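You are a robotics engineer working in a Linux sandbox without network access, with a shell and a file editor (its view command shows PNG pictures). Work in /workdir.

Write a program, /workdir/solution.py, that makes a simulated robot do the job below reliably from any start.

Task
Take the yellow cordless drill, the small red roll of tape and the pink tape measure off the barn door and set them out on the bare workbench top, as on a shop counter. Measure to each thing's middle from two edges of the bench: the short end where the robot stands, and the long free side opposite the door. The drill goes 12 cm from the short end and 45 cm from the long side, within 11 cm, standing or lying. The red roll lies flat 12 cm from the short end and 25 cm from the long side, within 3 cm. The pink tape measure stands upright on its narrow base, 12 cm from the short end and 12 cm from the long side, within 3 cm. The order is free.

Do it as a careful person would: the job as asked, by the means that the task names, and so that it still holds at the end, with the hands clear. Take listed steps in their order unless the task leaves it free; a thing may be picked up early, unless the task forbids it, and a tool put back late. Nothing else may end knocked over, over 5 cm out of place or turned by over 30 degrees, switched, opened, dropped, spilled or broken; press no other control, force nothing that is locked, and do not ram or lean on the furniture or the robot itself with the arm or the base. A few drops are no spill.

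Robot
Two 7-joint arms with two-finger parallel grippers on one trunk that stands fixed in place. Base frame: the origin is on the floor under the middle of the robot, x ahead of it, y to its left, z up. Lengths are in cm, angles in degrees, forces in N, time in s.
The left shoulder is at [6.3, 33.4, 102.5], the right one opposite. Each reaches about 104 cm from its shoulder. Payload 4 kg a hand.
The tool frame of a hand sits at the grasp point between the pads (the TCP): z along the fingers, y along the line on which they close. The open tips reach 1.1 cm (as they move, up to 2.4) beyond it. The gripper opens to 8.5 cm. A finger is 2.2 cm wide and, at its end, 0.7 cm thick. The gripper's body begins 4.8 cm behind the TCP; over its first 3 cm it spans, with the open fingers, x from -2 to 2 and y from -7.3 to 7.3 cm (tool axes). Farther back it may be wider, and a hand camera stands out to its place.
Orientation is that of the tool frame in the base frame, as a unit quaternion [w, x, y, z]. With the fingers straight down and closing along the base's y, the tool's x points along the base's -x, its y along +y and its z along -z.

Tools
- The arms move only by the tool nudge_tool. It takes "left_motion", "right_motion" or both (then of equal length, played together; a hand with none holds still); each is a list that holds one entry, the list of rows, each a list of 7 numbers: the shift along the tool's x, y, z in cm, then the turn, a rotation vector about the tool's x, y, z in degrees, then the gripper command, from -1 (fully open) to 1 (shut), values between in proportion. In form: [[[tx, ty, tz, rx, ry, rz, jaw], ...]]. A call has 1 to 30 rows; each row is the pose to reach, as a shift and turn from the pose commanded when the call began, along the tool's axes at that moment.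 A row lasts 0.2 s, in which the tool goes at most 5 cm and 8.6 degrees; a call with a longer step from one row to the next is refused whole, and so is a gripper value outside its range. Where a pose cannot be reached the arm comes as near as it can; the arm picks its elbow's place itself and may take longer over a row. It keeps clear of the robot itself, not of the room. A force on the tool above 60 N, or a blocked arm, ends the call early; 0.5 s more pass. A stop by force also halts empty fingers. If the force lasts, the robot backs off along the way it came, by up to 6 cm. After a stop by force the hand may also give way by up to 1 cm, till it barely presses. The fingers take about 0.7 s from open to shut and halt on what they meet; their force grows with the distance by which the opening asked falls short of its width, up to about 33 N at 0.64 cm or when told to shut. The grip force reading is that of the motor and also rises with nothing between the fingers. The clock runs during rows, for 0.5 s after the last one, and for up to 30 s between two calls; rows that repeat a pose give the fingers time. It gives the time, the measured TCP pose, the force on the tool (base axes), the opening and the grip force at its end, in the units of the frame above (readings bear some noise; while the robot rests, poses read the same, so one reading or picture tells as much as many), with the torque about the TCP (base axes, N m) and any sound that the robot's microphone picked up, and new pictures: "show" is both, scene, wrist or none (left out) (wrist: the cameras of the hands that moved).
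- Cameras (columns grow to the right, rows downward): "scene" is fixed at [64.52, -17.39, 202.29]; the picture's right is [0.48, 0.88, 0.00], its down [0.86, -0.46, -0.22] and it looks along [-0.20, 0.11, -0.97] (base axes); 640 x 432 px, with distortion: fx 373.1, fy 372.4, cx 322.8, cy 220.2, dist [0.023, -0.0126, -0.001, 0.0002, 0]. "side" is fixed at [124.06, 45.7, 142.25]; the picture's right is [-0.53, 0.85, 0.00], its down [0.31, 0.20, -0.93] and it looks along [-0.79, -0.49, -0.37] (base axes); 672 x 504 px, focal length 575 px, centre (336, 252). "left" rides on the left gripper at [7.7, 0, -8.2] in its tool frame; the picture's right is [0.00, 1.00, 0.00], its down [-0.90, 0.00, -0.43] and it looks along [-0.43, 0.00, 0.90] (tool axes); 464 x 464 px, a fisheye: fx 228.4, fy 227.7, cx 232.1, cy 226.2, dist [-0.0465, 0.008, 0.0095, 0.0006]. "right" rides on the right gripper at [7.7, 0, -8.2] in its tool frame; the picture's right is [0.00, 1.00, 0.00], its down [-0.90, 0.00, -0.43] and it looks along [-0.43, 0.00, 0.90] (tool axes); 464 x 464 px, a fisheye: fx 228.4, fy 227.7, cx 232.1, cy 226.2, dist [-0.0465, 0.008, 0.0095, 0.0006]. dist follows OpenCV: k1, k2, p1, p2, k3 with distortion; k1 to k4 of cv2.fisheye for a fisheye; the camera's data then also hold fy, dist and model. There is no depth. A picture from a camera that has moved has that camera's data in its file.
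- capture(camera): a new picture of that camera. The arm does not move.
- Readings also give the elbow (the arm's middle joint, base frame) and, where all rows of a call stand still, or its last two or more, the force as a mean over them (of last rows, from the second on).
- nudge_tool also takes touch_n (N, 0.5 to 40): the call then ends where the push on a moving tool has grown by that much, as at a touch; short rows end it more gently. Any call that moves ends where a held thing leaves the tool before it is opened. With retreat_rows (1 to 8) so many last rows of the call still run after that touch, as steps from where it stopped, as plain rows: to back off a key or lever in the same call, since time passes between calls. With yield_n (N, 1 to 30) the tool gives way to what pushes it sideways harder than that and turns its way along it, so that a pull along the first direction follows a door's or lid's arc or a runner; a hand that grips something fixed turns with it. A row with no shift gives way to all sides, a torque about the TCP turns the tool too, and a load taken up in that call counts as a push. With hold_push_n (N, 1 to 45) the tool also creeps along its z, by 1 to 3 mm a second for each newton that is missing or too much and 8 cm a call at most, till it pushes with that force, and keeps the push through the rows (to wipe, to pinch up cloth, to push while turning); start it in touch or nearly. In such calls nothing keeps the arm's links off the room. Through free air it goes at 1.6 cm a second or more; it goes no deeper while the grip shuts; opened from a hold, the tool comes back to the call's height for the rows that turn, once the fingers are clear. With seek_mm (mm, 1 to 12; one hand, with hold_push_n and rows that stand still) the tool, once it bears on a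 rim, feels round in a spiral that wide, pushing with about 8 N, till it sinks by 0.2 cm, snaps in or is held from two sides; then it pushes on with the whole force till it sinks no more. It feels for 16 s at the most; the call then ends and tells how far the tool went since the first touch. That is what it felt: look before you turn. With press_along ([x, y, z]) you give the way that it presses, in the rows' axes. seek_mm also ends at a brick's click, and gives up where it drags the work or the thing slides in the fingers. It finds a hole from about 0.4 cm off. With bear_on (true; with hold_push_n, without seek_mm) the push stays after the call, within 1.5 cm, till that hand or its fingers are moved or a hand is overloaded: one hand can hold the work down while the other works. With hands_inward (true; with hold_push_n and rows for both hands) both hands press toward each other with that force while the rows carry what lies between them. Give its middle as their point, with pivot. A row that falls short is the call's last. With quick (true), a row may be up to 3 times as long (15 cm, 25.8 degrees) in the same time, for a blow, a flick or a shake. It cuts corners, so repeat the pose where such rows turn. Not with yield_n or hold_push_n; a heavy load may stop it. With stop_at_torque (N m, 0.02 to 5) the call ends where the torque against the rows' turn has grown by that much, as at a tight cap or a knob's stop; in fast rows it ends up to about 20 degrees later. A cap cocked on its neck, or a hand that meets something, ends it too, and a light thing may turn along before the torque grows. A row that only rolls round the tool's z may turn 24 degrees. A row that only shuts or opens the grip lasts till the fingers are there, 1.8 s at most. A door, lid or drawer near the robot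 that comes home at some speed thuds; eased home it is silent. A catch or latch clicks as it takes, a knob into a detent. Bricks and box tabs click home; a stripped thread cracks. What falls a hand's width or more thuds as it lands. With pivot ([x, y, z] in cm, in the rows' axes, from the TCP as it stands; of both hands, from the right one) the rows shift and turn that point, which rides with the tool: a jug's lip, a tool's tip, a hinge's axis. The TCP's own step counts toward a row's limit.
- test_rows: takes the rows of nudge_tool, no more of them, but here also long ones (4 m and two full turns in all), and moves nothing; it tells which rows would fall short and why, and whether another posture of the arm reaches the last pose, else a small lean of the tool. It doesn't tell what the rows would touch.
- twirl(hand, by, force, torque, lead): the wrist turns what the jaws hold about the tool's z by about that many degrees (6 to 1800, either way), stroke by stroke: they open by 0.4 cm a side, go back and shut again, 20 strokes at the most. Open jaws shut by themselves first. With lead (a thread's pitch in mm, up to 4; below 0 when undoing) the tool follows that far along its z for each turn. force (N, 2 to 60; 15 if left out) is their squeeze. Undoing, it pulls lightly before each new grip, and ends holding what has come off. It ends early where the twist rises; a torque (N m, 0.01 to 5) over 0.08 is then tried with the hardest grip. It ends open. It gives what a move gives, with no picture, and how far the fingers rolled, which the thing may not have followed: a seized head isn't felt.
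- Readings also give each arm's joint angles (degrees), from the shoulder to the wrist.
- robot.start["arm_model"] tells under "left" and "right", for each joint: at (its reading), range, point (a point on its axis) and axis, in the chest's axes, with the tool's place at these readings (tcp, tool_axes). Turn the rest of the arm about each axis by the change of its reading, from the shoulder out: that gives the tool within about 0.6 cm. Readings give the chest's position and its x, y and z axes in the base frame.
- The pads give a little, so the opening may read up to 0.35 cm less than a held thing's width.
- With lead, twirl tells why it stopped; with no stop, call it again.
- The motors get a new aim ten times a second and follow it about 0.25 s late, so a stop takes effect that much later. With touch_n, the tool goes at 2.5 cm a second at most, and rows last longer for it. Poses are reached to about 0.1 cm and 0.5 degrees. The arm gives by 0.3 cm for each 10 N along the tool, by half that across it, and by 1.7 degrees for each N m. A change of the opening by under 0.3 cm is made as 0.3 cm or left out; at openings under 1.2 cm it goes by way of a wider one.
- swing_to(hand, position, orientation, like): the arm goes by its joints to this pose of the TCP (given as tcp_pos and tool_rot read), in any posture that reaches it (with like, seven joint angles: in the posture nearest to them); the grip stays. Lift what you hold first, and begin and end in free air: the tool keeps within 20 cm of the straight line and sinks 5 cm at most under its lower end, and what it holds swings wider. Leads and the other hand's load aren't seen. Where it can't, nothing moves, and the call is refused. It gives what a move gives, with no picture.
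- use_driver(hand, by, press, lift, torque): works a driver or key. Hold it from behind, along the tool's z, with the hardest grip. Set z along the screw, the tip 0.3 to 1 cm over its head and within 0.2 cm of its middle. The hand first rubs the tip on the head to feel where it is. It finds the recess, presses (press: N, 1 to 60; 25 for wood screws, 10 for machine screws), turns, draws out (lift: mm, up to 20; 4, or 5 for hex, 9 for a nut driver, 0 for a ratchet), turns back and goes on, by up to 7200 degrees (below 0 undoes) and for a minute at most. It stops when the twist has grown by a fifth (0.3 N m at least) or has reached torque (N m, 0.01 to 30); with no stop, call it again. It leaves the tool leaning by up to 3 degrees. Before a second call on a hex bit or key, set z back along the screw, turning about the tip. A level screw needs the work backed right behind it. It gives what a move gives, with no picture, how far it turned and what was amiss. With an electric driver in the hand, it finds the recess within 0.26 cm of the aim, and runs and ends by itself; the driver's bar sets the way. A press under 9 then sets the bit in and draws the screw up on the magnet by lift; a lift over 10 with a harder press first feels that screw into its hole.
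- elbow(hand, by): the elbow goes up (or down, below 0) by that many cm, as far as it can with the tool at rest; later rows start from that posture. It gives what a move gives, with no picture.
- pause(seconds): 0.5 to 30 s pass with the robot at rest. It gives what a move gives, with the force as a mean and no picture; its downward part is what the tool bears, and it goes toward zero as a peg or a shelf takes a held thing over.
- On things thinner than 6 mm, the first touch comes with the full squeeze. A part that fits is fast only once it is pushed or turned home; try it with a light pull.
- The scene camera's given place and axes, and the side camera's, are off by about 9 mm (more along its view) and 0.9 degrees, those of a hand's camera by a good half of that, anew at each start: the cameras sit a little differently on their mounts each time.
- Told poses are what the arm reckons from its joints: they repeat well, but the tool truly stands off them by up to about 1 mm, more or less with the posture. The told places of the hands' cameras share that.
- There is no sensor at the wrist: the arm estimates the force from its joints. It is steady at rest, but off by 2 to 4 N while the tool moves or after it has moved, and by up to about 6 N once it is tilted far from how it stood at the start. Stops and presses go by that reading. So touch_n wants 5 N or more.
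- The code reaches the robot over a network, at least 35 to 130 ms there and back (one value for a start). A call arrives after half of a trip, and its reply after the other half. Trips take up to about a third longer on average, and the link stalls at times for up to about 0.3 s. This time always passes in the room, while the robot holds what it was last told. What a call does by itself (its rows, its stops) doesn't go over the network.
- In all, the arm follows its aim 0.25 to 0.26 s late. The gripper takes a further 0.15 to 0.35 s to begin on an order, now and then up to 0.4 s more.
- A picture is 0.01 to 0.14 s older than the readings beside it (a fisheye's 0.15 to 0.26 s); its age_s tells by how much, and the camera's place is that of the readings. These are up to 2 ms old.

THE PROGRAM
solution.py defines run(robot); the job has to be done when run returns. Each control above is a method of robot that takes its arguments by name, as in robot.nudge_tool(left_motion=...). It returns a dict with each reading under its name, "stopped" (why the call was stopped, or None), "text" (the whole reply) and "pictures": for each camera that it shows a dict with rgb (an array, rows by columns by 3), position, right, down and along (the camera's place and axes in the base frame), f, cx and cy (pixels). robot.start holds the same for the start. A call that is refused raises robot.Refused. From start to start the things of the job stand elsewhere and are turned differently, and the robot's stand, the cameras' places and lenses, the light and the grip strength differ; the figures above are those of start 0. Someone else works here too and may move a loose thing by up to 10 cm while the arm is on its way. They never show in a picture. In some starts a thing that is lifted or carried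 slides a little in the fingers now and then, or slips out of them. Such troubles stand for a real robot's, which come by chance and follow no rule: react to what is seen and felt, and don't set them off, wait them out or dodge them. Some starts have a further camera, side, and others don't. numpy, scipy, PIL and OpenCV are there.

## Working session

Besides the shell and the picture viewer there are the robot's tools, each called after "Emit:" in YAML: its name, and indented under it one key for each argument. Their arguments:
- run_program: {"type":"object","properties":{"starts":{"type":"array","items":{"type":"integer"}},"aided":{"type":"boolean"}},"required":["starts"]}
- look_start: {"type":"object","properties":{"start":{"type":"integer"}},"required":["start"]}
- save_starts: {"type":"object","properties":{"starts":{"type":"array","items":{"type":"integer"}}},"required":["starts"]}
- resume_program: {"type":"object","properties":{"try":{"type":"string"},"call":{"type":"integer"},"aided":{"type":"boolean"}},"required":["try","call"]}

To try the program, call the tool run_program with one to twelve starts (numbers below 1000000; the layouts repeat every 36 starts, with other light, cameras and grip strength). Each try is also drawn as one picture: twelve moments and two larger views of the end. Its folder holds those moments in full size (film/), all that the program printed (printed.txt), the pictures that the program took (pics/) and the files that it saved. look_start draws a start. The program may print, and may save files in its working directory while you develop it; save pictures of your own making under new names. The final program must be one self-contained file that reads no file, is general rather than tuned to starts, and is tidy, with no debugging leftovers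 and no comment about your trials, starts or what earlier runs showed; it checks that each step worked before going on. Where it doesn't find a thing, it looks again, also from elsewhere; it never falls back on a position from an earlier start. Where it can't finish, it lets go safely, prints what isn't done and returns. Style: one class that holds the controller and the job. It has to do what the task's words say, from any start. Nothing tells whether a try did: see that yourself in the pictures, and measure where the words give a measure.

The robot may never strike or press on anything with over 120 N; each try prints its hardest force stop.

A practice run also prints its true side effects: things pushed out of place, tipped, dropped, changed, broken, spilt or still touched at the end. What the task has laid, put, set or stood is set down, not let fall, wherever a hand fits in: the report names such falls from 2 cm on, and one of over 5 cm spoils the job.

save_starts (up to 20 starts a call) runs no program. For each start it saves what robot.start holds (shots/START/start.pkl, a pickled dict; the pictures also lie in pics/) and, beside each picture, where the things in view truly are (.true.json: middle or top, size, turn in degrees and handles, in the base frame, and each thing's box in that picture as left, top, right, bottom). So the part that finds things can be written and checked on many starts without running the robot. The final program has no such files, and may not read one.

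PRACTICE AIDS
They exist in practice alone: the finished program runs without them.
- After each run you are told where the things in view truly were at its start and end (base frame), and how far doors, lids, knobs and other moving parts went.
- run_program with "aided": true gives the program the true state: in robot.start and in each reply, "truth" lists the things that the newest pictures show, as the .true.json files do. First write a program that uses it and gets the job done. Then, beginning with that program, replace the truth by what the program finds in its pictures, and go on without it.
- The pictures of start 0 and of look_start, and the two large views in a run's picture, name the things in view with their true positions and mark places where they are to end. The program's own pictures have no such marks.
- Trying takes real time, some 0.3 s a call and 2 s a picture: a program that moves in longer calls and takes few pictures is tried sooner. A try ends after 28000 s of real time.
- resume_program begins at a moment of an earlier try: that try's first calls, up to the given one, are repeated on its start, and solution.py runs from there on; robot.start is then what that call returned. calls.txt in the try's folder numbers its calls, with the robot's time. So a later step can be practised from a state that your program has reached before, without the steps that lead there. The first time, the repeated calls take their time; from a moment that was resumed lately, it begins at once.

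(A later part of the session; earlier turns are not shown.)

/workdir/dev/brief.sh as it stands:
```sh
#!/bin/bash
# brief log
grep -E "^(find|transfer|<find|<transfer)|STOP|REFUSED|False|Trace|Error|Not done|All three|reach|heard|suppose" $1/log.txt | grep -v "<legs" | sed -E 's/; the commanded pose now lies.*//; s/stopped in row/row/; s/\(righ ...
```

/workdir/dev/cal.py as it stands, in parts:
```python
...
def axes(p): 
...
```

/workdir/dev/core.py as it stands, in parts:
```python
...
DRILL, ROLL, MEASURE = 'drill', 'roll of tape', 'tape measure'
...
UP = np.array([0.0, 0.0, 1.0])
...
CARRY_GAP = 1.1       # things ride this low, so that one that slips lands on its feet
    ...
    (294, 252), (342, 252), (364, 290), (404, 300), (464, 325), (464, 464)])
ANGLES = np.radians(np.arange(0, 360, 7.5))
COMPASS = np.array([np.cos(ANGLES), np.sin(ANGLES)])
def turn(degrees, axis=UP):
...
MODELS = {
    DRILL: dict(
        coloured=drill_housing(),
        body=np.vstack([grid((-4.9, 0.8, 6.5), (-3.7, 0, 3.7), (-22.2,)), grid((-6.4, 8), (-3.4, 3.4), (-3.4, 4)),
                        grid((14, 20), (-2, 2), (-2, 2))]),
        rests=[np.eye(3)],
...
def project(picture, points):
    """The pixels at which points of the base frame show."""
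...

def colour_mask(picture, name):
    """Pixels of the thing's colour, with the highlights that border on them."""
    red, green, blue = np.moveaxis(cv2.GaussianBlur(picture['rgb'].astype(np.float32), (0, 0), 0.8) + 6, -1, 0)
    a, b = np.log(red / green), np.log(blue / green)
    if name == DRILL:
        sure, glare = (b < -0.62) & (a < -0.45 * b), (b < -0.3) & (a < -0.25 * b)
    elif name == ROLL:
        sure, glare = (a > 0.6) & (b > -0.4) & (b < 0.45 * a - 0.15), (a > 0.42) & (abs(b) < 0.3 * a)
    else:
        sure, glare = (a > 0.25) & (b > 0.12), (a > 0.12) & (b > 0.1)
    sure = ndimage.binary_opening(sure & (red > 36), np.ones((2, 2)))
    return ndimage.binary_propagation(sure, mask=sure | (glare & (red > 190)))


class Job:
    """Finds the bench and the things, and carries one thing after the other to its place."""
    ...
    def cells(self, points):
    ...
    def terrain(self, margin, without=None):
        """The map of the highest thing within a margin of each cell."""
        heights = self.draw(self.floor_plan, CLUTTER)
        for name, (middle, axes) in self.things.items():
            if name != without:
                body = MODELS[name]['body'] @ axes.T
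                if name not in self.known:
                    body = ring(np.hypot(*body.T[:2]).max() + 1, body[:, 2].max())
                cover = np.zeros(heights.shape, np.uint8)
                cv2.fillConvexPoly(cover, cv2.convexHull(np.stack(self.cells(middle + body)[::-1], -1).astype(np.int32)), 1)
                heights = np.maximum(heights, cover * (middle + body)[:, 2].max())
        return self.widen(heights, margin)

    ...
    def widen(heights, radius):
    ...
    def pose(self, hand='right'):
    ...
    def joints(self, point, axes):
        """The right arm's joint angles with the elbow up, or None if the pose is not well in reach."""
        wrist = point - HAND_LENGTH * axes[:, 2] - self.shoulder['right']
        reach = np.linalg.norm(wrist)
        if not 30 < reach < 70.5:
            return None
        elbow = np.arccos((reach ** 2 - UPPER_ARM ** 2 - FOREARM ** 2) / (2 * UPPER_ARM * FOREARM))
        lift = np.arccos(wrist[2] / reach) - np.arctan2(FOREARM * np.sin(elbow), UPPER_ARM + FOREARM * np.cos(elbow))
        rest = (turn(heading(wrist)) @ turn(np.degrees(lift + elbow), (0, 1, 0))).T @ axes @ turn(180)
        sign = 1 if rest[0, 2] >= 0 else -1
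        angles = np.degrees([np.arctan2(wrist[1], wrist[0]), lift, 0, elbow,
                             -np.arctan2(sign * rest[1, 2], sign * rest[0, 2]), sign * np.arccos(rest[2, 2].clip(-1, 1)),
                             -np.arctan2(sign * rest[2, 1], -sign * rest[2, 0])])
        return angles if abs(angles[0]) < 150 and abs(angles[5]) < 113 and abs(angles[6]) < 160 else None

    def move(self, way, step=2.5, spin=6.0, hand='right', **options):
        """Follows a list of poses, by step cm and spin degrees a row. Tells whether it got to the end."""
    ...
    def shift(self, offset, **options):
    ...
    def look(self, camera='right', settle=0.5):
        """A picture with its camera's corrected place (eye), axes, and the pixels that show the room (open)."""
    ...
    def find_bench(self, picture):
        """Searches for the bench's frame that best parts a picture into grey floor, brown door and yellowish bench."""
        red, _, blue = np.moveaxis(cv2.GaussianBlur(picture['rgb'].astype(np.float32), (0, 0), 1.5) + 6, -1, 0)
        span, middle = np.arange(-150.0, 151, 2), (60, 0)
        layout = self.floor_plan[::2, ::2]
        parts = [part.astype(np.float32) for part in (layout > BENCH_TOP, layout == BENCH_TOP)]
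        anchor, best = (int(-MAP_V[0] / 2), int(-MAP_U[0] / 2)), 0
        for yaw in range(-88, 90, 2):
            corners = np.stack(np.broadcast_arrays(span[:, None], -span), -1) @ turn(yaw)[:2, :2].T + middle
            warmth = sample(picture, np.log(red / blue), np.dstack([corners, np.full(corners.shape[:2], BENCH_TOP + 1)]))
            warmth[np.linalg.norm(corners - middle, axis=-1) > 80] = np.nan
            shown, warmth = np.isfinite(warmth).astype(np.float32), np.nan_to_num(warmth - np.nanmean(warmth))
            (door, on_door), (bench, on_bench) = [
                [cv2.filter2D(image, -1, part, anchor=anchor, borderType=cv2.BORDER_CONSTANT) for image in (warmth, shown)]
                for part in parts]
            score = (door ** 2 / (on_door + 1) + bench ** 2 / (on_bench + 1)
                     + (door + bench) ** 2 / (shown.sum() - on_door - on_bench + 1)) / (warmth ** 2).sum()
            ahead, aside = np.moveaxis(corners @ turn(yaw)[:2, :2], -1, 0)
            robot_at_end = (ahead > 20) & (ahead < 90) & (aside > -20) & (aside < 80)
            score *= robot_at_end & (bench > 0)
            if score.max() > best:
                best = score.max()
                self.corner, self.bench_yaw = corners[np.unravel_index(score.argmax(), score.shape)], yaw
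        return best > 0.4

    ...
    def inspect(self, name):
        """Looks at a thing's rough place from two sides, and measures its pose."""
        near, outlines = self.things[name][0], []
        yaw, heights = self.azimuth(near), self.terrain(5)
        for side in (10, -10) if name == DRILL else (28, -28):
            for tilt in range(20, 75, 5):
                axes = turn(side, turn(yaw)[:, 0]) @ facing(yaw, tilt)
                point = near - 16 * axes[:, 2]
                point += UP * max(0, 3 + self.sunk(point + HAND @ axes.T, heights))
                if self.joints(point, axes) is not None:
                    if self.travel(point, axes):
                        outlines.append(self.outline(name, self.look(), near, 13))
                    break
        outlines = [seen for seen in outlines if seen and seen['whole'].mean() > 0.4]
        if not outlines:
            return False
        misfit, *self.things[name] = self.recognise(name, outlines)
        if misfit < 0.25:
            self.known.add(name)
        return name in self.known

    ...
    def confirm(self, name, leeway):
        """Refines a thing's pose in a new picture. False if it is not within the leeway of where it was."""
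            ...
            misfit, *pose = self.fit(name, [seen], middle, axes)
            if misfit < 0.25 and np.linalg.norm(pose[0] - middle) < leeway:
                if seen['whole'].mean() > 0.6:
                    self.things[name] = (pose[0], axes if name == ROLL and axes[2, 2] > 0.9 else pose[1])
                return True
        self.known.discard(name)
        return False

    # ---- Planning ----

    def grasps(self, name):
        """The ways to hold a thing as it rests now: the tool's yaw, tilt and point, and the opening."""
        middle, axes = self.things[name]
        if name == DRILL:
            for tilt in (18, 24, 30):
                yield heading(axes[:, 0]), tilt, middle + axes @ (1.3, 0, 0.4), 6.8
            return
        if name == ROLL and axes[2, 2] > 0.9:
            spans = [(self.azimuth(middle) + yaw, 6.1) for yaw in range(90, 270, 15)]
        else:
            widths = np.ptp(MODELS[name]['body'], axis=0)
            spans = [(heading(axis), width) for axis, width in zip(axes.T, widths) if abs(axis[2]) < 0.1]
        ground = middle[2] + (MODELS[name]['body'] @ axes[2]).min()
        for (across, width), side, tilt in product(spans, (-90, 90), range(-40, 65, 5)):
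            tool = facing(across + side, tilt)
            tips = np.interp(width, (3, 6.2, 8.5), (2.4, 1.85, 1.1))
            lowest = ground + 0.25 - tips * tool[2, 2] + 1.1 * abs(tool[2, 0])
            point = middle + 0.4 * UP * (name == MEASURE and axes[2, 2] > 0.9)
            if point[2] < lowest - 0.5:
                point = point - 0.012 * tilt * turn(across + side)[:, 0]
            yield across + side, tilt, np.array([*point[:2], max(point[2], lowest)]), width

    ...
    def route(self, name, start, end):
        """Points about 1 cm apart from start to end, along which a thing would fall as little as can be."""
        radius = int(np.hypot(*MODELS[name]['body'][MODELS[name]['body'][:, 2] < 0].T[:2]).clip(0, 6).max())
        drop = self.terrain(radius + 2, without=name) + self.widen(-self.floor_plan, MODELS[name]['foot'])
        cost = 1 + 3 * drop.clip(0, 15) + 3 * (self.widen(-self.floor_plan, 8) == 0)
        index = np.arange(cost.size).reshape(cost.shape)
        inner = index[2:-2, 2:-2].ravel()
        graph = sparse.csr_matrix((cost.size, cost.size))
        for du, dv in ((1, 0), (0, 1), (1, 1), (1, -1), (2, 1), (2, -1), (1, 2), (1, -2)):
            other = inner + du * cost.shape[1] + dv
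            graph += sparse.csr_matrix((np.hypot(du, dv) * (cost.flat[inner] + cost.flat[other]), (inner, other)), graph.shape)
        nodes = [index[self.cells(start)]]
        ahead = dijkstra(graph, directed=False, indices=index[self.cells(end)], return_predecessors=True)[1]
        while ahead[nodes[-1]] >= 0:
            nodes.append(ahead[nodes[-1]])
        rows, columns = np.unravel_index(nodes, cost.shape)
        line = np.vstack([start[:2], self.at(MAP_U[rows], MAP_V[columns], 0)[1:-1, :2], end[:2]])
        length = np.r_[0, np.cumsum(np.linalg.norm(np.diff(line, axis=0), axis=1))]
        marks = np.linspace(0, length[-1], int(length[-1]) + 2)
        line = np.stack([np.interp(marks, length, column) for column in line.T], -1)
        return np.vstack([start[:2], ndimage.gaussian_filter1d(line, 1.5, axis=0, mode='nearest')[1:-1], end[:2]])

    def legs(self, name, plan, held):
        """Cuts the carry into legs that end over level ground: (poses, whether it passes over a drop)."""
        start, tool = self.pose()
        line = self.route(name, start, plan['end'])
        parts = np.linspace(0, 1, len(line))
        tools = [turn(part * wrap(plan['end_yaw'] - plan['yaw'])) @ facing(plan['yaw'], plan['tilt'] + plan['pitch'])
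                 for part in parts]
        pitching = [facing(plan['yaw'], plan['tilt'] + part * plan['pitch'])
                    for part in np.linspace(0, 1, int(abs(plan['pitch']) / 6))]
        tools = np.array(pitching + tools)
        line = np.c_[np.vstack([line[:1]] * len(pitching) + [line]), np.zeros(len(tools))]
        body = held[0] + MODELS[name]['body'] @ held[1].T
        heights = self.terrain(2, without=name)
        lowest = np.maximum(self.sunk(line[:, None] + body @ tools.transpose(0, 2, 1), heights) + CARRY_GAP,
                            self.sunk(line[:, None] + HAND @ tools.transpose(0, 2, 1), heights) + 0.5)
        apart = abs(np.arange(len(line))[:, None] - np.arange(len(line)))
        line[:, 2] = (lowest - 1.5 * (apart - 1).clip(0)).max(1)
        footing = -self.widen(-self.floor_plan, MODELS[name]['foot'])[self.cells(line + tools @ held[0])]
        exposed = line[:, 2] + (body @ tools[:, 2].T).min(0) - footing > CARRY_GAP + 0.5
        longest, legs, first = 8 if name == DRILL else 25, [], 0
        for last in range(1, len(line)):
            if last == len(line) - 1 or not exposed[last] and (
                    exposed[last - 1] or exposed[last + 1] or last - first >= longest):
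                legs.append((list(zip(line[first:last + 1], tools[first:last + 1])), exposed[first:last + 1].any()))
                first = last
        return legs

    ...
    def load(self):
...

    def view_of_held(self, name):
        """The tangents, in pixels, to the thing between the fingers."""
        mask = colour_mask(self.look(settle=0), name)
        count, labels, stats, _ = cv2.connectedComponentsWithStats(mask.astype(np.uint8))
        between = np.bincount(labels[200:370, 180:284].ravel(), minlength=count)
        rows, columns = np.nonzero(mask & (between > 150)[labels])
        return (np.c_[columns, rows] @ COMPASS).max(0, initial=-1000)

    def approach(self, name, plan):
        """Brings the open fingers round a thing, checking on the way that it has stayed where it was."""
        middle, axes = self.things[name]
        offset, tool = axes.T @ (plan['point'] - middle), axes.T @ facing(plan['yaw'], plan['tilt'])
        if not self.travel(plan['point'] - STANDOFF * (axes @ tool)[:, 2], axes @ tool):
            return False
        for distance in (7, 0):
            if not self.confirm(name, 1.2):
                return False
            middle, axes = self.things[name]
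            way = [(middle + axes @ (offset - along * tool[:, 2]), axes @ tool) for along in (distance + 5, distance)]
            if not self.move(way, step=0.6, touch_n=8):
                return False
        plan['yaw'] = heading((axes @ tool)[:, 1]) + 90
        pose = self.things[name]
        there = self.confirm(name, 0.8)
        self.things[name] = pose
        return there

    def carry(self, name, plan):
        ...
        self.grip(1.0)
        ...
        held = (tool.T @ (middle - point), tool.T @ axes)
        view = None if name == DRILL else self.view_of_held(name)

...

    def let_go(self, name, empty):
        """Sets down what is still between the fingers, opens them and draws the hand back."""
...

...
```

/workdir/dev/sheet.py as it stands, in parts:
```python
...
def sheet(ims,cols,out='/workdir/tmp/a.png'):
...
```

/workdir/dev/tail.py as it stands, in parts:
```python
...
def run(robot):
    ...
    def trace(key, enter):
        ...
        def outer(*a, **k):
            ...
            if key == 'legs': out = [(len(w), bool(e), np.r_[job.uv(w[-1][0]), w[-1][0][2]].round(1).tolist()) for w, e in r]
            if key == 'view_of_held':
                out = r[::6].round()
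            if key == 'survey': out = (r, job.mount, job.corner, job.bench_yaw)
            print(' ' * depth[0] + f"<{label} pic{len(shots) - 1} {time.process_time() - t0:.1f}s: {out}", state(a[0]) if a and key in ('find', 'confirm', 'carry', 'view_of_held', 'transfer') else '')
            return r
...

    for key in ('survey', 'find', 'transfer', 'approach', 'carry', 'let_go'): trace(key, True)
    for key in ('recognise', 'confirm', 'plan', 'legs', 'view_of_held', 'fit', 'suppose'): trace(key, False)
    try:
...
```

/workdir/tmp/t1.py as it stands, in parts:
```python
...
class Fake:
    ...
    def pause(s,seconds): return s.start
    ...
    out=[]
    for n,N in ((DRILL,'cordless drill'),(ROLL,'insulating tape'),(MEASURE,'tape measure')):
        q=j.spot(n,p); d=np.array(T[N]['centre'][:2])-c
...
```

```bash
cd /workdir && cat > tmp/t4.py <<'E'
import sys; sys.path.insert(0,'/workdir/tmp')
from t1 import *
def filled(shape,pixels):
    image=np.zeros(shape,np.uint8)
    if len(pixels): cv2.fillConvexPoly(image,cv2.convexHull(np.round(pixels).astype(np.int32)),1)
    return image>0
def overlap(name,p,middle,axes):
    expected=filled(p['open'].shape,project(p,middle+MODELS[name]['coloured']@axes.T))&p['open']
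    labels=ndimage.label(colour_mask(p,name)&p['open'])[0]
    seen=filled(labels.shape,np.argwhere((labels>0)&np.isin(labels,labels[expected]))[:,::-1])&p['open']
    return (seen&expected).sum()/max((seen|expected).sum(),1)
import pickle
for r in ('007_start2','007_start7'):
    S=pickle.load(open(f'/workdir/runs/{r}/shots.pkl','rb')); s,T=lib.load(int(r.split('start')[1])); f=Fake(s); j=Job(f)
    for i,x in enumerate(S):
        if x['tag'].startswith('confirm') and x['tag'].endswith('0.8'):
            n=x['tag'][8:-4]; f.pic=x['pic']; j.mount=x['mount']; p=j.look(); m,a=x['things'][n]; t=x['pose'][1]; fw=np.cross(UP,t[:,1])
            print(r,i,n,[round(float(overlap(n,p,m+d*fw,a)),2) for d in (0,.3,-.3,1,-1,2,-2,4,-4)], [round(float(overlap(n,p,m+d*t[:,1],a)),2) for d in (1,-1)])
E
python3 tmp/t4.py; grep -E "view_of_held" runs/007_start*/log.txt | sed -E 's/uvz.*up=1.00//; s/runs.007_//' | cut -c1-170
```

```text
007_start2 15 drill [0.79, 0.75, 0.82, 0.67, 0.92, 0.57, 0.86, 0.35, 0.5] [0.7, 0.68]
007_start2 25 roll of tape [0.0, 0.01, 0.0, 0.05, 0.0, 0.13, 0.0, 0.36, 0.0] [0.0, 0.01]
007_start2 32 roll of tape [0.95, 0.87, 0.92, 0.67, 0.72, 0.44, 0.52, 0.4, 0.26] [0.73, 0.74]
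007_start2 44 tape measure [0.99, 0.96, 0.94, 0.76, 0.84, 0.49, 0.69, 0.11, 0.43] [0.88, 0.96]
007_start2 51 tape measure [0.99, 0.96, 0.94, 0.75, 0.84, 0.48, 0.7, 0.1, 0.43] [0.9, 0.96]
007_start2 58 tape measure [0.99, 0.96, 0.94, 0.76, 0.84, 0.49, 0.7, 0.11, 0.43] [0.9, 0.96]
007_start2 65 tape measure [0.99, 0.96, 0.95, 0.75, 0.84, 0.48, 0.7, 0.11, 0.44] [0.89, 0.96]
007_start2 72 tape measure [0.99, 0.95, 0.94, 0.75, 0.84, 0.48, 0.7, 0.11, 0.43] [0.89, 0.96]
007_start2 82 tape measure [0.99, 0.95, 0.94, 0.75, 0.84, 0.48, 0.7, 0.11, 0.43] [0.9, 0.96]
007_start2 92 tape measure [0.99, 0.95, 0.95, 0.76, 0.85, 0.48, 0.7, 0.11, 0.44] [0.9, 0.97]
007_start2 104 drill [0.77, 0.73, 0.81, 0.65, 0.9, 0.55, 0.87, 0.36, 0.5] [0.68, 0.67]
007_start2 111 drill [0.74, 0.7, 0.78, 0.63, 0.87, 0.53, 0.85, 0.36, 0.47] [0.65, 0.64]
007_start2 118 drill [0.76, 0.72, 0.8, 0.64, 0.9, 0.55, 0.88, 0.35, 0.49] [0.67, 0.66]
007_start2 125 drill [0.75, 0.71, 0.79, 0.63, 0.89, 0.54, 0.89, 0.35, 0.5] [0.66, 0.63]
007_start2 132 drill [0.77, 0.74, 0.81, 0.66, 0.91, 0.56, 0.87, 0.36, 0.49] [0.69, 0.67]
007_start2 139 drill [0.76, 0.72, 0.8, 0.64, 0.9, 0.55, 0.89, 0.35, 0.5] [0.66, 0.67]
007_start2 146 drill [0.74, 0.71, 0.78, 0.63, 0.88, 0.53, 0.9, 0.35, 0.5] [0.67, 0.65]
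007_start2 153 drill [0.76, 0.72, 0.8, 0.64, 0.9, 0.55, 0.88, 0.35, 0.5] [0.68, 0.65]
007_start2 160 drill [0.77, 0.74, 0.81, 0.65, 0.91, 0.56, 0.87, 0.36, 0.49] [0.68, 0.67]
007_start2 167 drill [0.76, 0.72, 0.8, 0.64, 0.89, 0.55, 0.88, 0.36, 0.49] [0.68, 0.66]
007_start2 174 drill [0.76, 0.73, 0.8, 0.65, 0.9, 0.55, 0.88, 0.35, 0.5] [0.67, 0.66]
007_start2 181 drill [0.76, 0.72, 0.8, 0.64, 0.9, 0.55, 0.89, 0.35, 0.5] [0.67, 0.66]
007_start2 188 drill [0.77, 0.73, 0.81, 0.65, 0.91, 0.56, 0.87, 0.36, 0.49] [0.68, 0.67]
007_start7 33 roll of tape [0.95, 0.9, 0.88, 0.73, 0.69, 0.5, 0.49, 0.19, 0.25] [0.72, 0.76]
007_start7 44 roll of tape [0.97, 0.89, 0.91, 0.69, 0.71, 0.46, 0.52, 0.17, 0.27] [0.75, 0.72]
007_start7 53 tape measure [0.99, 0.95, 0.94, 0.76, 0.84, 0.49, 0.69, 0.11, 0.42] [0.86, 0.97]
007_start7 60 tape measure [0.99, 0.96, 0.94, 0.76, 0.84, 0.49, 0.7, 0.11, 0.43] [0.87, 0.96]
007_start7 67 tape measure [0.99, 0.96, 0.94, 0.77, 0.83, 0.5, 0.69, 0.12, 0.43] [0.87, 0.97]
007_start7 74 tape measure [0.99, 0.96, 0.94, 0.78, 0.84, 0.5, 0.69, 0.12, 0.42] [0.86, 0.97]
007_start7 81 tape measure [0.98, 0.96, 0.93, 0.76, 0.83, 0.5, 0.69, 0.11, 0.42] [0.86, 0.96]
007_start7 88 tape measure [0.99, 0.95, 0.95, 0.76, 0.84, 0.49, 0.7, 0.11, 0.43] [0.88, 0.97]
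007_start7 95 tape measure [0.99, 0.96, 0.94, 0.75, 0.84, 0.49, 0.7, 0.11, 0.43] [0.86, 0.97]
007_start7 102 tape measure [0.99, 0.96, 0.94, 0.76, 0.84, 0.49, 0.7, 0.11, 0.43] [0.87, 0.96]
007_start7 109 tape measure [0.98, 0.96, 0.94, 0.77, 0.84, 0.49, 0.69, 0.11, 0.42] [0.86, 0.97]
007_start7 116 tape measure [0.99, 0.96, 0.94, 0.77, 0.84, 0.5, 0.69, 0.12, 0.42] [0.86, 0.96]
007_start7 123 tape measure [0.99, 0.96, 0.94, 0.77, 0.83, 0.5, 0.69, 0.12, 0.42] [0.86, 0.97]
007_start7 130 tape measure [0.99, 0.96, 0.93, 0.77, 0.83, 0.49, 0.69, 0.11, 0.42] [0.85, 0.96]
007_start7 137 tape measure [0.98, 0.96, 0.94, 0.77, 0.84, 0.5, 0.69, 0.11, 0.42] [0.87, 0.96]
007_start7 144 tape measure [0.99, 0.96, 0.94, 0.77, 0.84, 0.5, 0.69, 0.12, 0.42] [0.87, 0.97]
007_start7 154 tape measure [0.99, 0.95, 0.94, 0.74, 0.84, 0.48, 0.7, 0.1, 0.43] [0.87, 0.97]
start2/log.txt:  <view_of_held roll of tape pic33 0.0s: [ 293.  421.  336.   93. -171. -303. -221.   28.]  err=[ 0.1  -0.04 -0.05] dyaw=145.9 ttilt=0
start2/log.txt:  <view_of_held roll of tape pic34 0.0s: [ 308.  441.  335.   93. -171. -303. -221.   27.]  err=[ 0.09 -0.04  0.04] dyaw=145.9 ttilt=0
start2/log.txt:  <view_of_held roll of tape pic35 0.0s: [ 308.  440.  334.   95. -172. -303. -221.   27.]  err=[ 0.07 -0.02  0.02] dyaw=142.8 ttilt=0
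start2/log.txt:  <view_of_held roll of tape pic36 0.0s: [ 308.  440.  335.   94. -172. -303. -220.   27.]  err=[0.07 0.04 0.04] dyaw=142.3 ttilt=0
start2/log.txt:  <view_of_held roll of tape pic37 0.0s: [ 291.  417.  329.   99. -167. -303. -220.   25.]  err=[0.07 0.03 0.51] dyaw=141.8 ttilt=0
start2/log.txt:  <view_of_held roll of tape pic38 0.0s: [ 291.  417.  331.   87. -173. -303. -220.   26.]  err=[0.01 0.01 0.46] dyaw=141.8 ttilt=0
start2/log.txt:  <view_of_held roll of tape pic39 0.0s: [ 291.  416.  330.   86. -173. -303. -220.   26.]  err=[0.02 0.09 0.48] dyaw=142.3 ttilt=0
start2/log.txt:  <view_of_held tape measure pic73 0.0s: [ 326.  462.  358.  121. -155. -297. -242.   40.]  err=[-0.   -0.11  0.  ] dyaw=-0.2 ttilt=0
start2/log.txt:  <view_of_held tape measure pic74 0.0s: [ 326.  462.  358.  121. -155. -297. -242.   39.]  err=[-0.03 -0.12 -0.01] dyaw=-0.2 ttilt=0
start2/log.txt:  <view_of_held tape measure pic75 0.0s: [ 329.  458.  331.   95. -165. -286. -224.   47.]  err=[-0.04  0.69  1.28] dyaw=3.8 ttilt=0
start2/log.txt:  <view_of_held tape measure pic83 0.0s: [ 324.  462.  359.  118. -156. -298. -242.   39.]  err=[ 0.01 -0.06  0.  ] dyaw=-0.1 ttilt=0
start2/log.txt:  <view_of_held tape measure pic84 0.0s: [ 325.  462.  358.  118. -156. -298. -241.   39.]  err=[ 0.09 -0.08  0.06] dyaw=-0.1 ttilt=1
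start2/log.txt:  <view_of_held tape measure pic85 0.0s: [ 328.  458.  342.  104. -165. -298. -238.   37.]  err=[ 0.03 -0.03  1.27] dyaw=0.3 ttilt=0
start2/log.txt:  <view_of_held tape measure pic93 0.0s: [ 324.  462.  360.  119. -156. -299. -243.   38.]  err=[-0.03 -0.11  0.  ] dyaw=-0.5 ttilt=0
start2/log.txt:  <view_of_held tape measure pic94 0.0s: [ 325.  462.  360.  119. -156. -299. -243.   38.]  err=[ 0.05 -0.1  -0.01] dyaw=-0.5 ttilt=0
start2/log.txt:  <view_of_held tape measure pic95 0.0s: [ 324.  464.  359.  120. -156. -299. -244.   38.]  err=[-0.   -0.18  0.01] dyaw=-0.5 ttilt=0
start2/log.txt:  <view_of_held tape measure pic96 0.0s: [ 324.  463.  358.  128. -140. -299. -244.   38.]  err=[ 0.08 -0.17  0.04] dyaw=-0.7 ttilt=0
start2/log.txt:  <view_of_held tape measure pic97 0.0s: [ 325.  462.  358.  129. -140. -299. -244.   37.]  err=[ 0.04 -0.19 -0.04] dyaw=-0.6 ttilt=0
start2/log.txt:  <view_of_held tape measure pic98 0.0s: [ 324.  462.  361.  129. -141. -299. -244.   37.]  err=[ 0.01 -0.14  0.01] dyaw=-0.1 ttilt=1
start2/log.txt:  <view_of_held tape measure pic99 0.0s: [ 324.  462.  359.  129. -141. -299. -244.   37.]  err=[ 0.01 -0.12  0.04] dyaw=-0.9 ttilt=0
start7/log.txt:  <view_of_held roll of tape pic34 0.0s: [ 309.  443.  333.   90. -173. -303. -218.   30.]  err=[-0.08  0.05 -0.05] dyaw=162.3 ttilt=0
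start7/log.txt:  <view_of_held roll of tape pic35 0.0s: [ 307.  442.  332.   89. -173. -303. -218.   30.]  err=[-0.11  0.01  0.05] dyaw=162.3 ttilt=0
start7/log.txt:  <view_of_held roll of tape pic36 0.0s: [ 290.  416.  332.   91. -173. -303. -218.   29.]  err=[-0.14  0.06  0.02] dyaw=162.0 ttilt=0
start7/log.txt:  <view_of_held roll of tape pic37 0.0s: [ 309.  442.  325.  110. -162. -304. -226.   28.]  err=[-0.08  0.06  0.07] dyaw=162.7 ttilt=0
start7/log.txt:  <view_of_held roll of tape pic45 0.0s: [ 302.  425.  338.  111. -161. -303. -220.   30.]  err=[ 0.1   0.16 -0.05] dyaw=-119.4 ttilt=0
start7/log.txt:  <view_of_held roll of tape pic46 0.0s: [ 299.  426.  338.  111. -162. -304. -220.   30.]  err=[0.18 0.15 0.07] dyaw=-119.4 ttilt=0
start7/log.txt:  <view_of_held roll of tape pic47 0.0s: [ 297.  423.  336.   89. -174. -305. -220.   29.]  err=[0.08 0.09 0.06] dyaw=-118.5 ttilt=0
start7/log.txt:  <view_of_held roll of tape pic48 0.0s: [ 297.  423.  336.   89. -174. -305. -220.   29.]  err=[0.07 0.11 0.02] dyaw=-118.8 ttilt=0
start7/log.txt:  <view_of_held tape measure pic145 0.0s: [ 327.  465.  363.  121. -158. -301. -244.   38.]  err=[ 0.   -0.03  0.  ] dyaw=0.5 ttilt=0
start7/log.txt:  <view_of_held tape measure pic146 0.0s: [ 327.  465.  363.  120. -158. -301. -244.   38.]  err=[0.03 0.04 0.01] dyaw=0.5 ttilt=0
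start7/log.txt:  <view_of_held tape measure pic147 0.0s: [ 319.  445.  333.   98. -167. -293. -229.   44.]  err=[0.05 0.64 1.3 ] dyaw=4.2 ttilt=0
start7/log.txt:  <view_of_held tape measure pic155 0.0s: [ 328.  465.  358.  120. -158. -301. -242.   40.]  err=[ 0.02 -0.01  0.  ] dyaw=0.7 ttilt=0
start7/log.txt:  <view_of_held tape measure pic156 0.0s: [ 328.  465.  358.  119. -159. -301. -242.   40.]  err=[0.02 0.02 0.01] dyaw=0.7 ttilt=0
start7/log.txt:  <view_of_held tape measure pic157 0.0s: [ 328.  465.  358.  118. -159. -301. -242.   39.]  err=[ 0.03 -0.04  0.02] dyaw=0.3 ttilt=1
start7/log.txt:  <view_of_held tape measure pic158 0.0s: [ 328.  465.  358.  119. -159. -301. -242.   39.]  err=[ 0.02 -0.05 -0.  ] dyaw=0.7 ttilt=0
start7/log.txt:  <view_of_held tape measure pic159 0.0s: [ 328.  462.  358.  129. -143. -302. -244.   38.]  err=[-0.   -0.03  0.04] dyaw=0.9 ttilt=0
start7/log.txt:  <view_of_held tape measure pic160 0.0s: [ 327.  462.  358.  129. -143. -301. -244.   38.]  err=[-0.06 -0.03 -0.02] dyaw=0.8 ttilt=0
start7/log.txt:  <view_of_held tape measure pic161 0.0s: [ 327.  462.  360.  117. -159. -302. -244.   38.]  err=[-0.06 -0.06 -0.05] dyaw=0.6 ttilt=0
start7/log.txt:  <view_of_held tape measure pic162 0.0s: [ 321.  455.  350.  129. -143. -303. -242.   37.]  err=[ 0.   -0.01  0.77] dyaw=-0.3 ttilt=1
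```

```bash
cd /workdir && cat > tmp/t5.py <<'E'
import sys; sys.path.insert(0,'/workdir/tmp')
from t1 import *
import pickle
from sheet import sheet
ims=[]
for r in ('007_start2','007_start7'):
    S=pickle.load(open(f'/workdir/runs/{r}/shots.pkl','rb')); last=-5
    for i,x in enumerate(S):
        if x['tag'].startswith('view_of_held'):
            n=x['tag'][13:]; m=colour_mask(x['pic'],n)[200:400,182:282]
            if i!=last+1: ref=m; print()
            last=i
            t=[t for t in x['truth'] if t['name']==('insulating tape' if n==ROLL else n)][0]
            p,a=x['pose']; rel=(np.array(t['centre'])-p)@a
            if ref is m: rel0=rel
            d1=ndimage.distance_transform_edt(~ref); d2=ndimage.distance_transform_edt(~m)
            far=((m&(d1>3))|(ref&(d2>3))).sum()/ref.sum()
            print(r,i,n,(rel-rel0).round(2),round((m^ref).sum()/(m|ref).sum(),2),round(far,3))
            if (r,i) in [('007_start2',k) for k in (33,36,37,83,85,99)]+[('007_start7',k) for k in (34,36,37,155,161,162)]:
                im=x['pic']['rgb'][180:420,112:352].copy(); cv2.drawContours(im,cv2.findContours(colour_mask(x['pic'],n)[180:420,112:352].astype(np.uint8),cv2.RETR_LIST,cv2.CHAIN_APPROX_NONE)[0],-1,(0,255,0),1); cv2.putText(im,str(i),(3,15),0,.5,(255,255,0)); ims.append(im)
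sheet(ims,6)
E
python3 tmp/t5.py
```

```text
007_start2 33 roll of tape [0. 0. 0.] 0.0 0.0
007_start2 34 roll of tape [-0.02 -0.    0.09] 0.02 0.0
007_start2 35 roll of tape [0.01 0.02 0.08] 0.18 0.113
007_start2 36 roll of tape [0.   0.07 0.1 ] 0.16 0.072
007_start2 37 roll of tape [-0.17  0.07  0.54] 0.24 0.073
007_start2 38 roll of tape [-0.08  0.05  0.51] 0.22 0.061
007_start2 39 roll of tape [-0.1   0.12  0.53] 0.28 0.123

007_start2 73 tape measure [0. 0. 0.] 0.0 0.0
007_start2 74 tape measure [-0.01 -0.03 -0.01] 0.01 0.0
007_start2 75 tape measure [ 0.31 -0.04  1.48] 0.38 0.352

007_start2 83 tape measure [0. 0. 0.] 0.0 0.0
007_start2 84 tape measure [-0.03  0.08  0.05] 0.01 0.0
007_start2 85 tape measure [-0.4   0.02  1.2 ] 0.23 0.152

007_start2 93 tape measure [0. 0. 0.] 0.0 0.0
007_start2 94 tape measure [ 0.01  0.08 -0.01] 0.01 0.0
007_start2 95 tape measure [-0.07  0.03 -0.02] 0.02 0.0
007_start2 96 tape measure [-0.07  0.12  0.02] 0.03 0.0
007_start2 97 tape measure [-0.07  0.07 -0.07] 0.03 0.0
007_start2 98 tape measure [-0.03  0.04  0.  ] 0.03 0.0
007_start2 99 tape measure [-0.02  0.04  0.03] 0.04 0.0

007_start7 34 roll of tape [0. 0. 0.] 0.0 0.0
007_start7 35 roll of tape [-0.03 -0.05  0.1 ] 0.02 0.0
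007_start7 36 roll of tape [ 0.02 -0.04  0.07] 0.08 0.025
007_start7 37 roll of tape [-0.02 -0.    0.12] 0.31 0.205

007_start7 45 roll of tape [0. 0. 0.] 0.0 0.0
007_start7 46 roll of tape [-0.01  0.07  0.12] 0.02 0.0
007_start7 47 roll of tape [-0.1   0.03  0.08] 0.06 0.002
007_start7 48 roll of tape [-0.08  0.01  0.05] 0.05 0.002

007_start7 145 tape measure [0. 0. 0.] 0.0 0.0
007_start7 146 tape measure [0.06 0.03 0.03] 0.01 0.0
007_start7 147 tape measure [0.18 0.05 1.45] 0.36 0.33

007_start7 155 tape measure [0. 0. 0.] 0.0 0.0
007_start7 156 tape measure [ 0.02 -0.    0.02] 0.0 0.0
007_start7 157 tape measure [-0.04  0.01  0.01] 0.01 0.0
007_start7 158 tape measure [-0.04  0.   -0.01] 0.01 0.0
007_start7 159 tape measure [-0.04 -0.03  0.03] 0.03 0.0
007_start7 160 tape measure [-0.01 -0.08 -0.03] 0.03 0.0
007_start7 161 tape measure [-0.03 -0.08 -0.06] 0.04 0.0
007_start7 162 tape measure [-0.27 -0.02  0.72] 0.11 0.048
```

View /workdir/tmp/a.png

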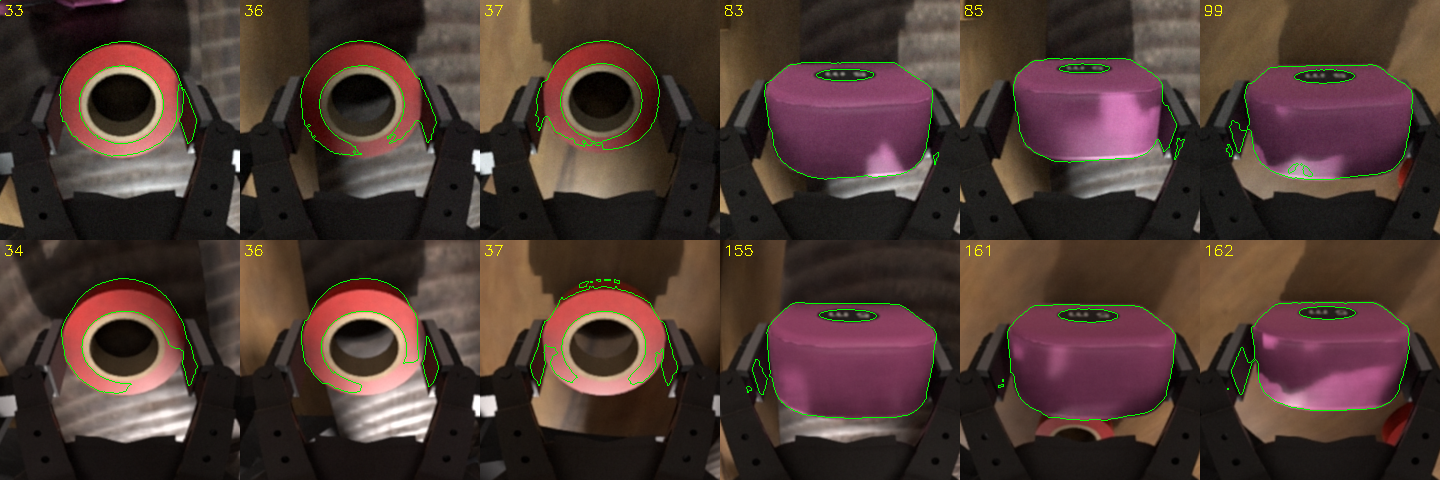

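```bash
cd /workdir && cat > tmp/t5.py <<'E'
import sys; sys.path.insert(0,'/workdir/tmp')
from t1 import *
import pickle,glob
def feat(rgb,s,mode):
    c=np.log(cv2.GaussianBlur(rgb.astype(np.float32),(0,0),1.0)+15)
    ch=np.stack([c[...,0]-c[...,1],c[...,2]-c[...,1]],-1)
    ch=cv2.GaussianBlur(ch,(0,0),s)
    g=np.concatenate(np.gradient(ch,axis=(0,1)),-1)
    if mode: g=g/np.sqrt((g**2).sum(-1,keepdims=True)+mode**2)
    return g
for r in sys.argv[1:]:
    S=pickle.load(open(f'/workdir/runs/{r}/shots.pkl','rb')); last=-5
    for i,x in enumerate(S):
        if x['tag'].startswith('view_of_held'):
            n=x['tag'][13:]
            t=[t for t in x['truth'] if t['name']==('insulating tape' if n==ROLL else n)][0]
            p,a=x['pose']; rel=(np.array(t['centre'])-p)@a
            F=[feat(x['pic']['rgb'],s,m) for s,m in ((.5,0),(1.2,0),(.5,.02),(1.2,.02),(1.2,.04))]
            if i!=last+1:
                ref=F; rel0=rel; m=colour_mask(x['pic'],n); z=np.zeros_like(m); z[200:400,182:282]=m[200:400,182:282]
                reg=ndimage.binary_dilation(z,iterations=4); reg[:,:182]=0; reg[:,282:]=0; last=i; print(); continue
            last=i
            print(r,i,n,(rel-rel0).round(2),[round(float((f[reg]*g[reg]).sum()/np.linalg.norm(f[reg])/np.linalg.norm(g[reg])),2) for f,g in zip(F,ref)])
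E
python3 tmp/t5.py 007_start2 007_start7
```

```text
007_start2 34 roll of tape [-0.02 -0.    0.09] [0.98, 0.99, 0.89, 0.96, 0.98]
007_start2 35 roll of tape [0.01 0.02 0.08] [0.94, 0.96, 0.8, 0.89, 0.93]
007_start2 36 roll of tape [0.   0.07 0.1 ] [0.93, 0.95, 0.79, 0.89, 0.93]
007_start2 37 roll of tape [-0.17  0.07  0.54] [0.68, 0.75, 0.63, 0.75, 0.76]
007_start2 38 roll of tape [-0.08  0.05  0.51] [0.71, 0.76, 0.64, 0.75, 0.76]
007_start2 39 roll of tape [-0.1   0.12  0.53] [0.7, 0.76, 0.63, 0.75, 0.76]

007_start2 74 tape measure [-0.01 -0.03 -0.01] [0.94, 0.97, 0.72, 0.87, 0.93]
007_start2 75 tape measure [ 0.31 -0.04  1.48] [0.15, 0.19, 0.18, 0.25, 0.25]

007_start2 84 tape measure [-0.03  0.08  0.05] [0.95, 0.98, 0.71, 0.86, 0.93]
007_start2 85 tape measure [-0.4   0.02  1.2 ] [-0.07, -0.04, 0.02, 0.05, 0.04]

007_start2 94 tape measure [ 0.01  0.08 -0.01] [0.94, 0.97, 0.69, 0.85, 0.92]
007_start2 95 tape measure [-0.07  0.03 -0.02] [0.87, 0.9, 0.61, 0.75, 0.84]
007_start2 96 tape measure [-0.07  0.12  0.02] [0.84, 0.88, 0.56, 0.71, 0.81]
007_start2 97 tape measure [-0.07  0.07 -0.07] [0.83, 0.87, 0.56, 0.7, 0.8]
007_start2 98 tape measure [-0.03  0.04  0.  ] [0.74, 0.77, 0.47, 0.58, 0.67]
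007_start2 99 tape measure [-0.02  0.04  0.03] [0.78, 0.82, 0.5, 0.63, 0.73]

007_start7 35 roll of tape [-0.03 -0.05  0.1 ] [0.99, 0.99, 0.94, 0.97, 0.98]
007_start7 36 roll of tape [ 0.02 -0.04  0.07] [0.97, 0.97, 0.94, 0.96, 0.97]
007_start7 37 roll of tape [-0.02 -0.    0.12] [0.91, 0.92, 0.87, 0.89, 0.9]

007_start7 46 roll of tape [-0.01  0.07  0.12] [0.99, 0.99, 0.97, 0.99, 0.99]
007_start7 47 roll of tape [-0.1   0.03  0.08] [0.89, 0.92, 0.85, 0.89, 0.91]
007_start7 48 roll of tape [-0.08  0.01  0.05] [0.89, 0.91, 0.85, 0.89, 0.9]

007_start7 146 tape measure [0.06 0.03 0.03] [0.98, 0.99, 0.9, 0.95, 0.97]
007_start7 147 tape measure [0.18 0.05 1.45] [0.2, 0.21, 0.15, 0.17, 0.18]

007_start7 156 tape measure [ 0.02 -0.    0.02] [0.98, 0.99, 0.88, 0.95, 0.98]
007_start7 157 tape measure [-0.04  0.01  0.01] [0.96, 0.97, 0.85, 0.91, 0.95]
007_start7 158 tape measure [-0.04  0.   -0.01] [0.94, 0.96, 0.83, 0.9, 0.94]
007_start7 159 tape measure [-0.04 -0.03  0.03] [0.85, 0.86, 0.72, 0.78, 0.83]
007_start7 160 tape measure [-0.01 -0.08 -0.03] [0.84, 0.86, 0.72, 0.78, 0.82]
007_start7 161 tape measure [-0.03 -0.08 -0.06] [0.72, 0.74, 0.62, 0.67, 0.7]
007_start7 162 tape measure [-0.27 -0.02  0.72] [0.39, 0.45, 0.38, 0.47, 0.48]
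```

```bash
cd /workdir && cp dev/core.py tmp/core_v1.py && python3 - <<'E'
import re
p='/workdir/dev/core.py'; s=open(p).read()
def sub(a,b,n=1):
    global s
    assert s.count(a)>=1,a
    assert n!=1 or s.count(a)==1,a
    s=s.replace(a,b)

sub('''        if not 30 < reach < 70.5:
            return None''','''        if not 30 < reach < 70.5 or np.hypot(*wrist[:2]) < 7:
            return None''')
sub("abs(angles[0]) < 150 and abs(angles[5]) < 113 and abs(angles[6]) < 160","abs(angles[0]) < 165 and abs(angles[5]) < 113 and abs(angles[6]) < 160")
sub("for tilt in range(20, 75, 5):\n                axes = turn(side","for tilt in sorted(range(-20, 75, 5), key=lambda tilt: abs(tilt - 21)):\n                axes = turn(side")

sub('''def colour_mask(picture, name):
    """Pixels of the thing's colour, with the highlights that border on them."""
    red, green, blue = np.moveaxis(cv2.GaussianBlur(picture['rgb'].astype(np.float32), (0, 0), 0.8) + 6, -1, 0)
''','''def channels(picture, blur, black):
    """Red, green and blue, smoothed and raised so that their ratios keep calm in the dark."""
    return np.moveaxis(cv2.GaussianBlur(picture['rgb'].astype(np.float32), (0, 0), blur) + black, -1, 0)


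def colour_edges(picture):
    """The gradients of two colour ratios, which light and shade hardly change."""
    red, green, blue = channels(picture, 1.1, 15)
    return np.dstack(np.gradient(np.log(red / green)) + np.gradient(np.log(blue / green)))


def hull_image(shape, pixels):
    image = np.zeros(shape, np.uint8)
    if len(pixels):
        cv2.fillConvexPoly(image, cv2.convexHull(np.round(pixels).astype(np.int32)), 1)
    return image > 0


def colour_mask(picture, name):
    """Pixels of the thing's colour, with the highlights that border on them."""
    red, green, blue = channels(picture, 0.8, 6)
''')
sub("red, _, blue = np.moveaxis(cv2.GaussianBlur(picture['rgb'].astype(np.float32), (0, 0), 1.5) + 6, -1, 0)","red, _, blue = channels(picture, 1.5, 6)")
sub('''                cover = np.zeros(heights.shape, np.uint8)
                cv2.fillConvexPoly(cover, cv2.convexHull(np.stack(self.cells(middle + body)[::-1], -1).astype(np.int32)), 1)
''','''                cover = hull_image(heights.shape, np.stack(self.cells(middle + body)[::-1], -1))
''')
sub("ANGLES = np.radians","BETWEEN_PADS = np.s_[200:400, 182:282]\nANGLES = np.radians")

sub('''    # ---- Planning ----
''','''    def overlap(self, name):
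        """How well a thing's patch in a new picture covers the place where it should show, from 0 to 1."""
        picture, (middle, axes) = self.look(), self.things[name]
        labels = ndimage.label(colour_mask(picture, name) & picture['open'])[0]
        expected = hull_image(labels.shape, project(picture, middle + MODELS[name]['coloured'] @ axes.T))
        seen = hull_image(labels.shape, np.argwhere((labels > 0) & np.isin(labels, labels[expected]))[:, ::-1])
        return (seen & expected)[picture['open']].sum() / max((seen | expected)[picture['open']].sum(), 1)

    def likeness(self, name, before):
        """How alike the edges of the thing between the fingers are to those in an earlier picture, up to 1."""
        thing = ndimage.binary_dilation(colour_mask(before, name)[BETWEEN_PADS], iterations=4)
        then, now = (colour_edges(picture)[BETWEEN_PADS][thing] for picture in (before, self.look(settle=0)))
        return (then * now).sum() / (np.linalg.norm(then) * np.linalg.norm(now) + 1e-9)

    # ---- Planning ----
''')
sub("for tilt in (18, 24, 30):","for tilt in (18, 24, 12, 30):")
sub("cost = 1 + 3 * drop.clip(0, 15) + 3 * (self.widen(-self.floor_plan, 8) == 0)",
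    "cost = 1 + 2 * drop.clip(0, 15) + 2 * ndimage.gaussian_filter(drop.clip(0, 15), 2.5)")
sub('''        exposed = line[:, 2] + (body @ tools[:, 2].T).min(0) - footing > CARRY_GAP + 0.5
''','''        exposed = line[:, 2] + (body @ tools[:, 2].T).min(0) - footing > CARRY_GAP + 1.8
        exposed = ndimage.binary_dilation(exposed, iterations=2)
''')
i=s.index("    def view_of_held(self, name):"); j=s.index("    def approach(self, name, plan):")
s=s[:i]+s[j:]
sub("step=0.6, touch_n=8)","step=0.6, touch_n=14)")
sub('''        pose = self.things[name]
        there = self.confirm(name, 0.8)
        self.things[name] = pose
        return there
''','''        return self.overlap(name) > 0.6
''')
i=s.index("        view = None if name == DRILL"); j=s.index("    def let_go(self, name, empty):")
s=s[:i]+'''        before = None if name == DRILL else self.look(settle=0)

        def still_held():
            point, tool = self.pose()
            self.things[name] = (point + tool @ held[0], tool @ held[1])
            if abs(self.now['right_gripper_width'] - width) > 0.25:
                return False
            return self.load() - empty > 9 if name == DRILL else self.likeness(name, before) > 0.6

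        legs = self.legs(name, plan, held)
        self.move([(point + UP * CARRY_GAP, tool)], step=0.6)
        self.now = self.robot.pause(seconds=0.5)
        for way, exposed in legs:
            if not still_held():
                return False
            pace = dict(step=0.5, touch_n=12) if name == DRILL and not exposed else dict(step=2.2)
            if not self.move(way, spin=5, **pace):
                if still_held() and exposed:
                    self.move(way[:1], step=2.2)
                    still_held()
                return False
        return still_held()

    def set_down(self, name, empty):
        """Lowers what the fingers hold until the furniture bears it."""
        middle, axes = self.things[name]
        resting = self.resting(name, middle, axes)
        if middle[2] - resting[2] > 0.25 and (name != DRILL or self.load() - empty > 9):
            self.shift(resting - middle - 0.3 * UP, step=0.3, touch_n=10)
        for _ in range(3):
            if name == DRILL and self.load() - empty > 4:
                self.shift(-UP * (self.load() - empty) / 33, step=0.2)
        self.things[name] = (resting, axes)

'''+s[j:]
open(p,'w').write(s)

p='/workdir/dev/tail.py'; s=open(p).read()
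sub("""            if key == 'view_of_held':
                out = r[::6].round()
""","""            if key in ('likeness', 'overlap'): out = f"{r:.2f}" + (' LOW' if r <= .6 else '')
""")
sub("'carry', 'view_of_held', 'transfer')","'carry', 'likeness', 'overlap', 'transfer')")
sub("'legs', 'view_of_held', 'fit'","'legs', 'likeness', 'overlap', 'fit'")
open(p,'w').write(s)
E
sed -i 's/REFUSED|False/REFUSED|LOW|leant|False/' dev/brief.sh
grep -E "^ *(carry|<carry|let_go|<let_go|<legs)|#" runs/007_start2/log.txt | awk '/carry drill/{c++} c==1' | head -32 | cut -c1-210
```

```text
 carry drill
   #46 nudge t=89.2 uvz=[-12.66  73.39 113.05] F=[-3.4, -1.4, 1.2] w=6.8 q=[-30, -2, -1, 96, -14, 76, 53]  
  <legs drill pic15 0.0s: [(9, False, [-11.5, 80.2, 114.2]), (9, False, [-11.5, 88.1, 114.2]), (9, False, [-11.4, 95.9, 114.2]), (3, False, [-11.1, 97.9, 114.2])] 
   #47 nudge t=90.1 uvz=[-12.53  73.43 113.4 ] F=[0.4, -0.9, -17.6] w=6.8 q=[-30, -2, -1, 94, -14, 77, 52]  
   #48 nudge t=91.2 uvz=[-12.73  73.47 114.86] F=[1.7, -1.0, -16.9] w=6.8 q=[-30, -2, -1, 93, -14, 79, 52]  
   #49 nudge t=92.4 uvz=[-12.62  73.45 114.18] F=[-0.2, -2.1, -17.0] w=6.8 q=[-30, -3, 0, 94, -15, 77, 53] STOP stopped in row 3 (right hand): the force on the tool changed by as much as was asked; the commande
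   #50 nudge t=99.7 uvz=[-11.69  88.09 114.31] F=[1.6, -1.6, -17.0] w=6.8 q=[-34, 4, 6, 87, -7, 72, 22]  
   #51 nudge t=103.8 uvz=[-11.45  95.89 114.12] F=[0.5, -1.4, -16.0] w=6.8 q=[-36, 10, 10, 80, -4, 71, 7]  
   #52 nudge t=106.1 uvz=[-11.05  98.01 114.25] F=[1.0, -1.3, -17.2] w=6.8 q=[-36, 13, 12, 77, -4, 73, 3]  
```

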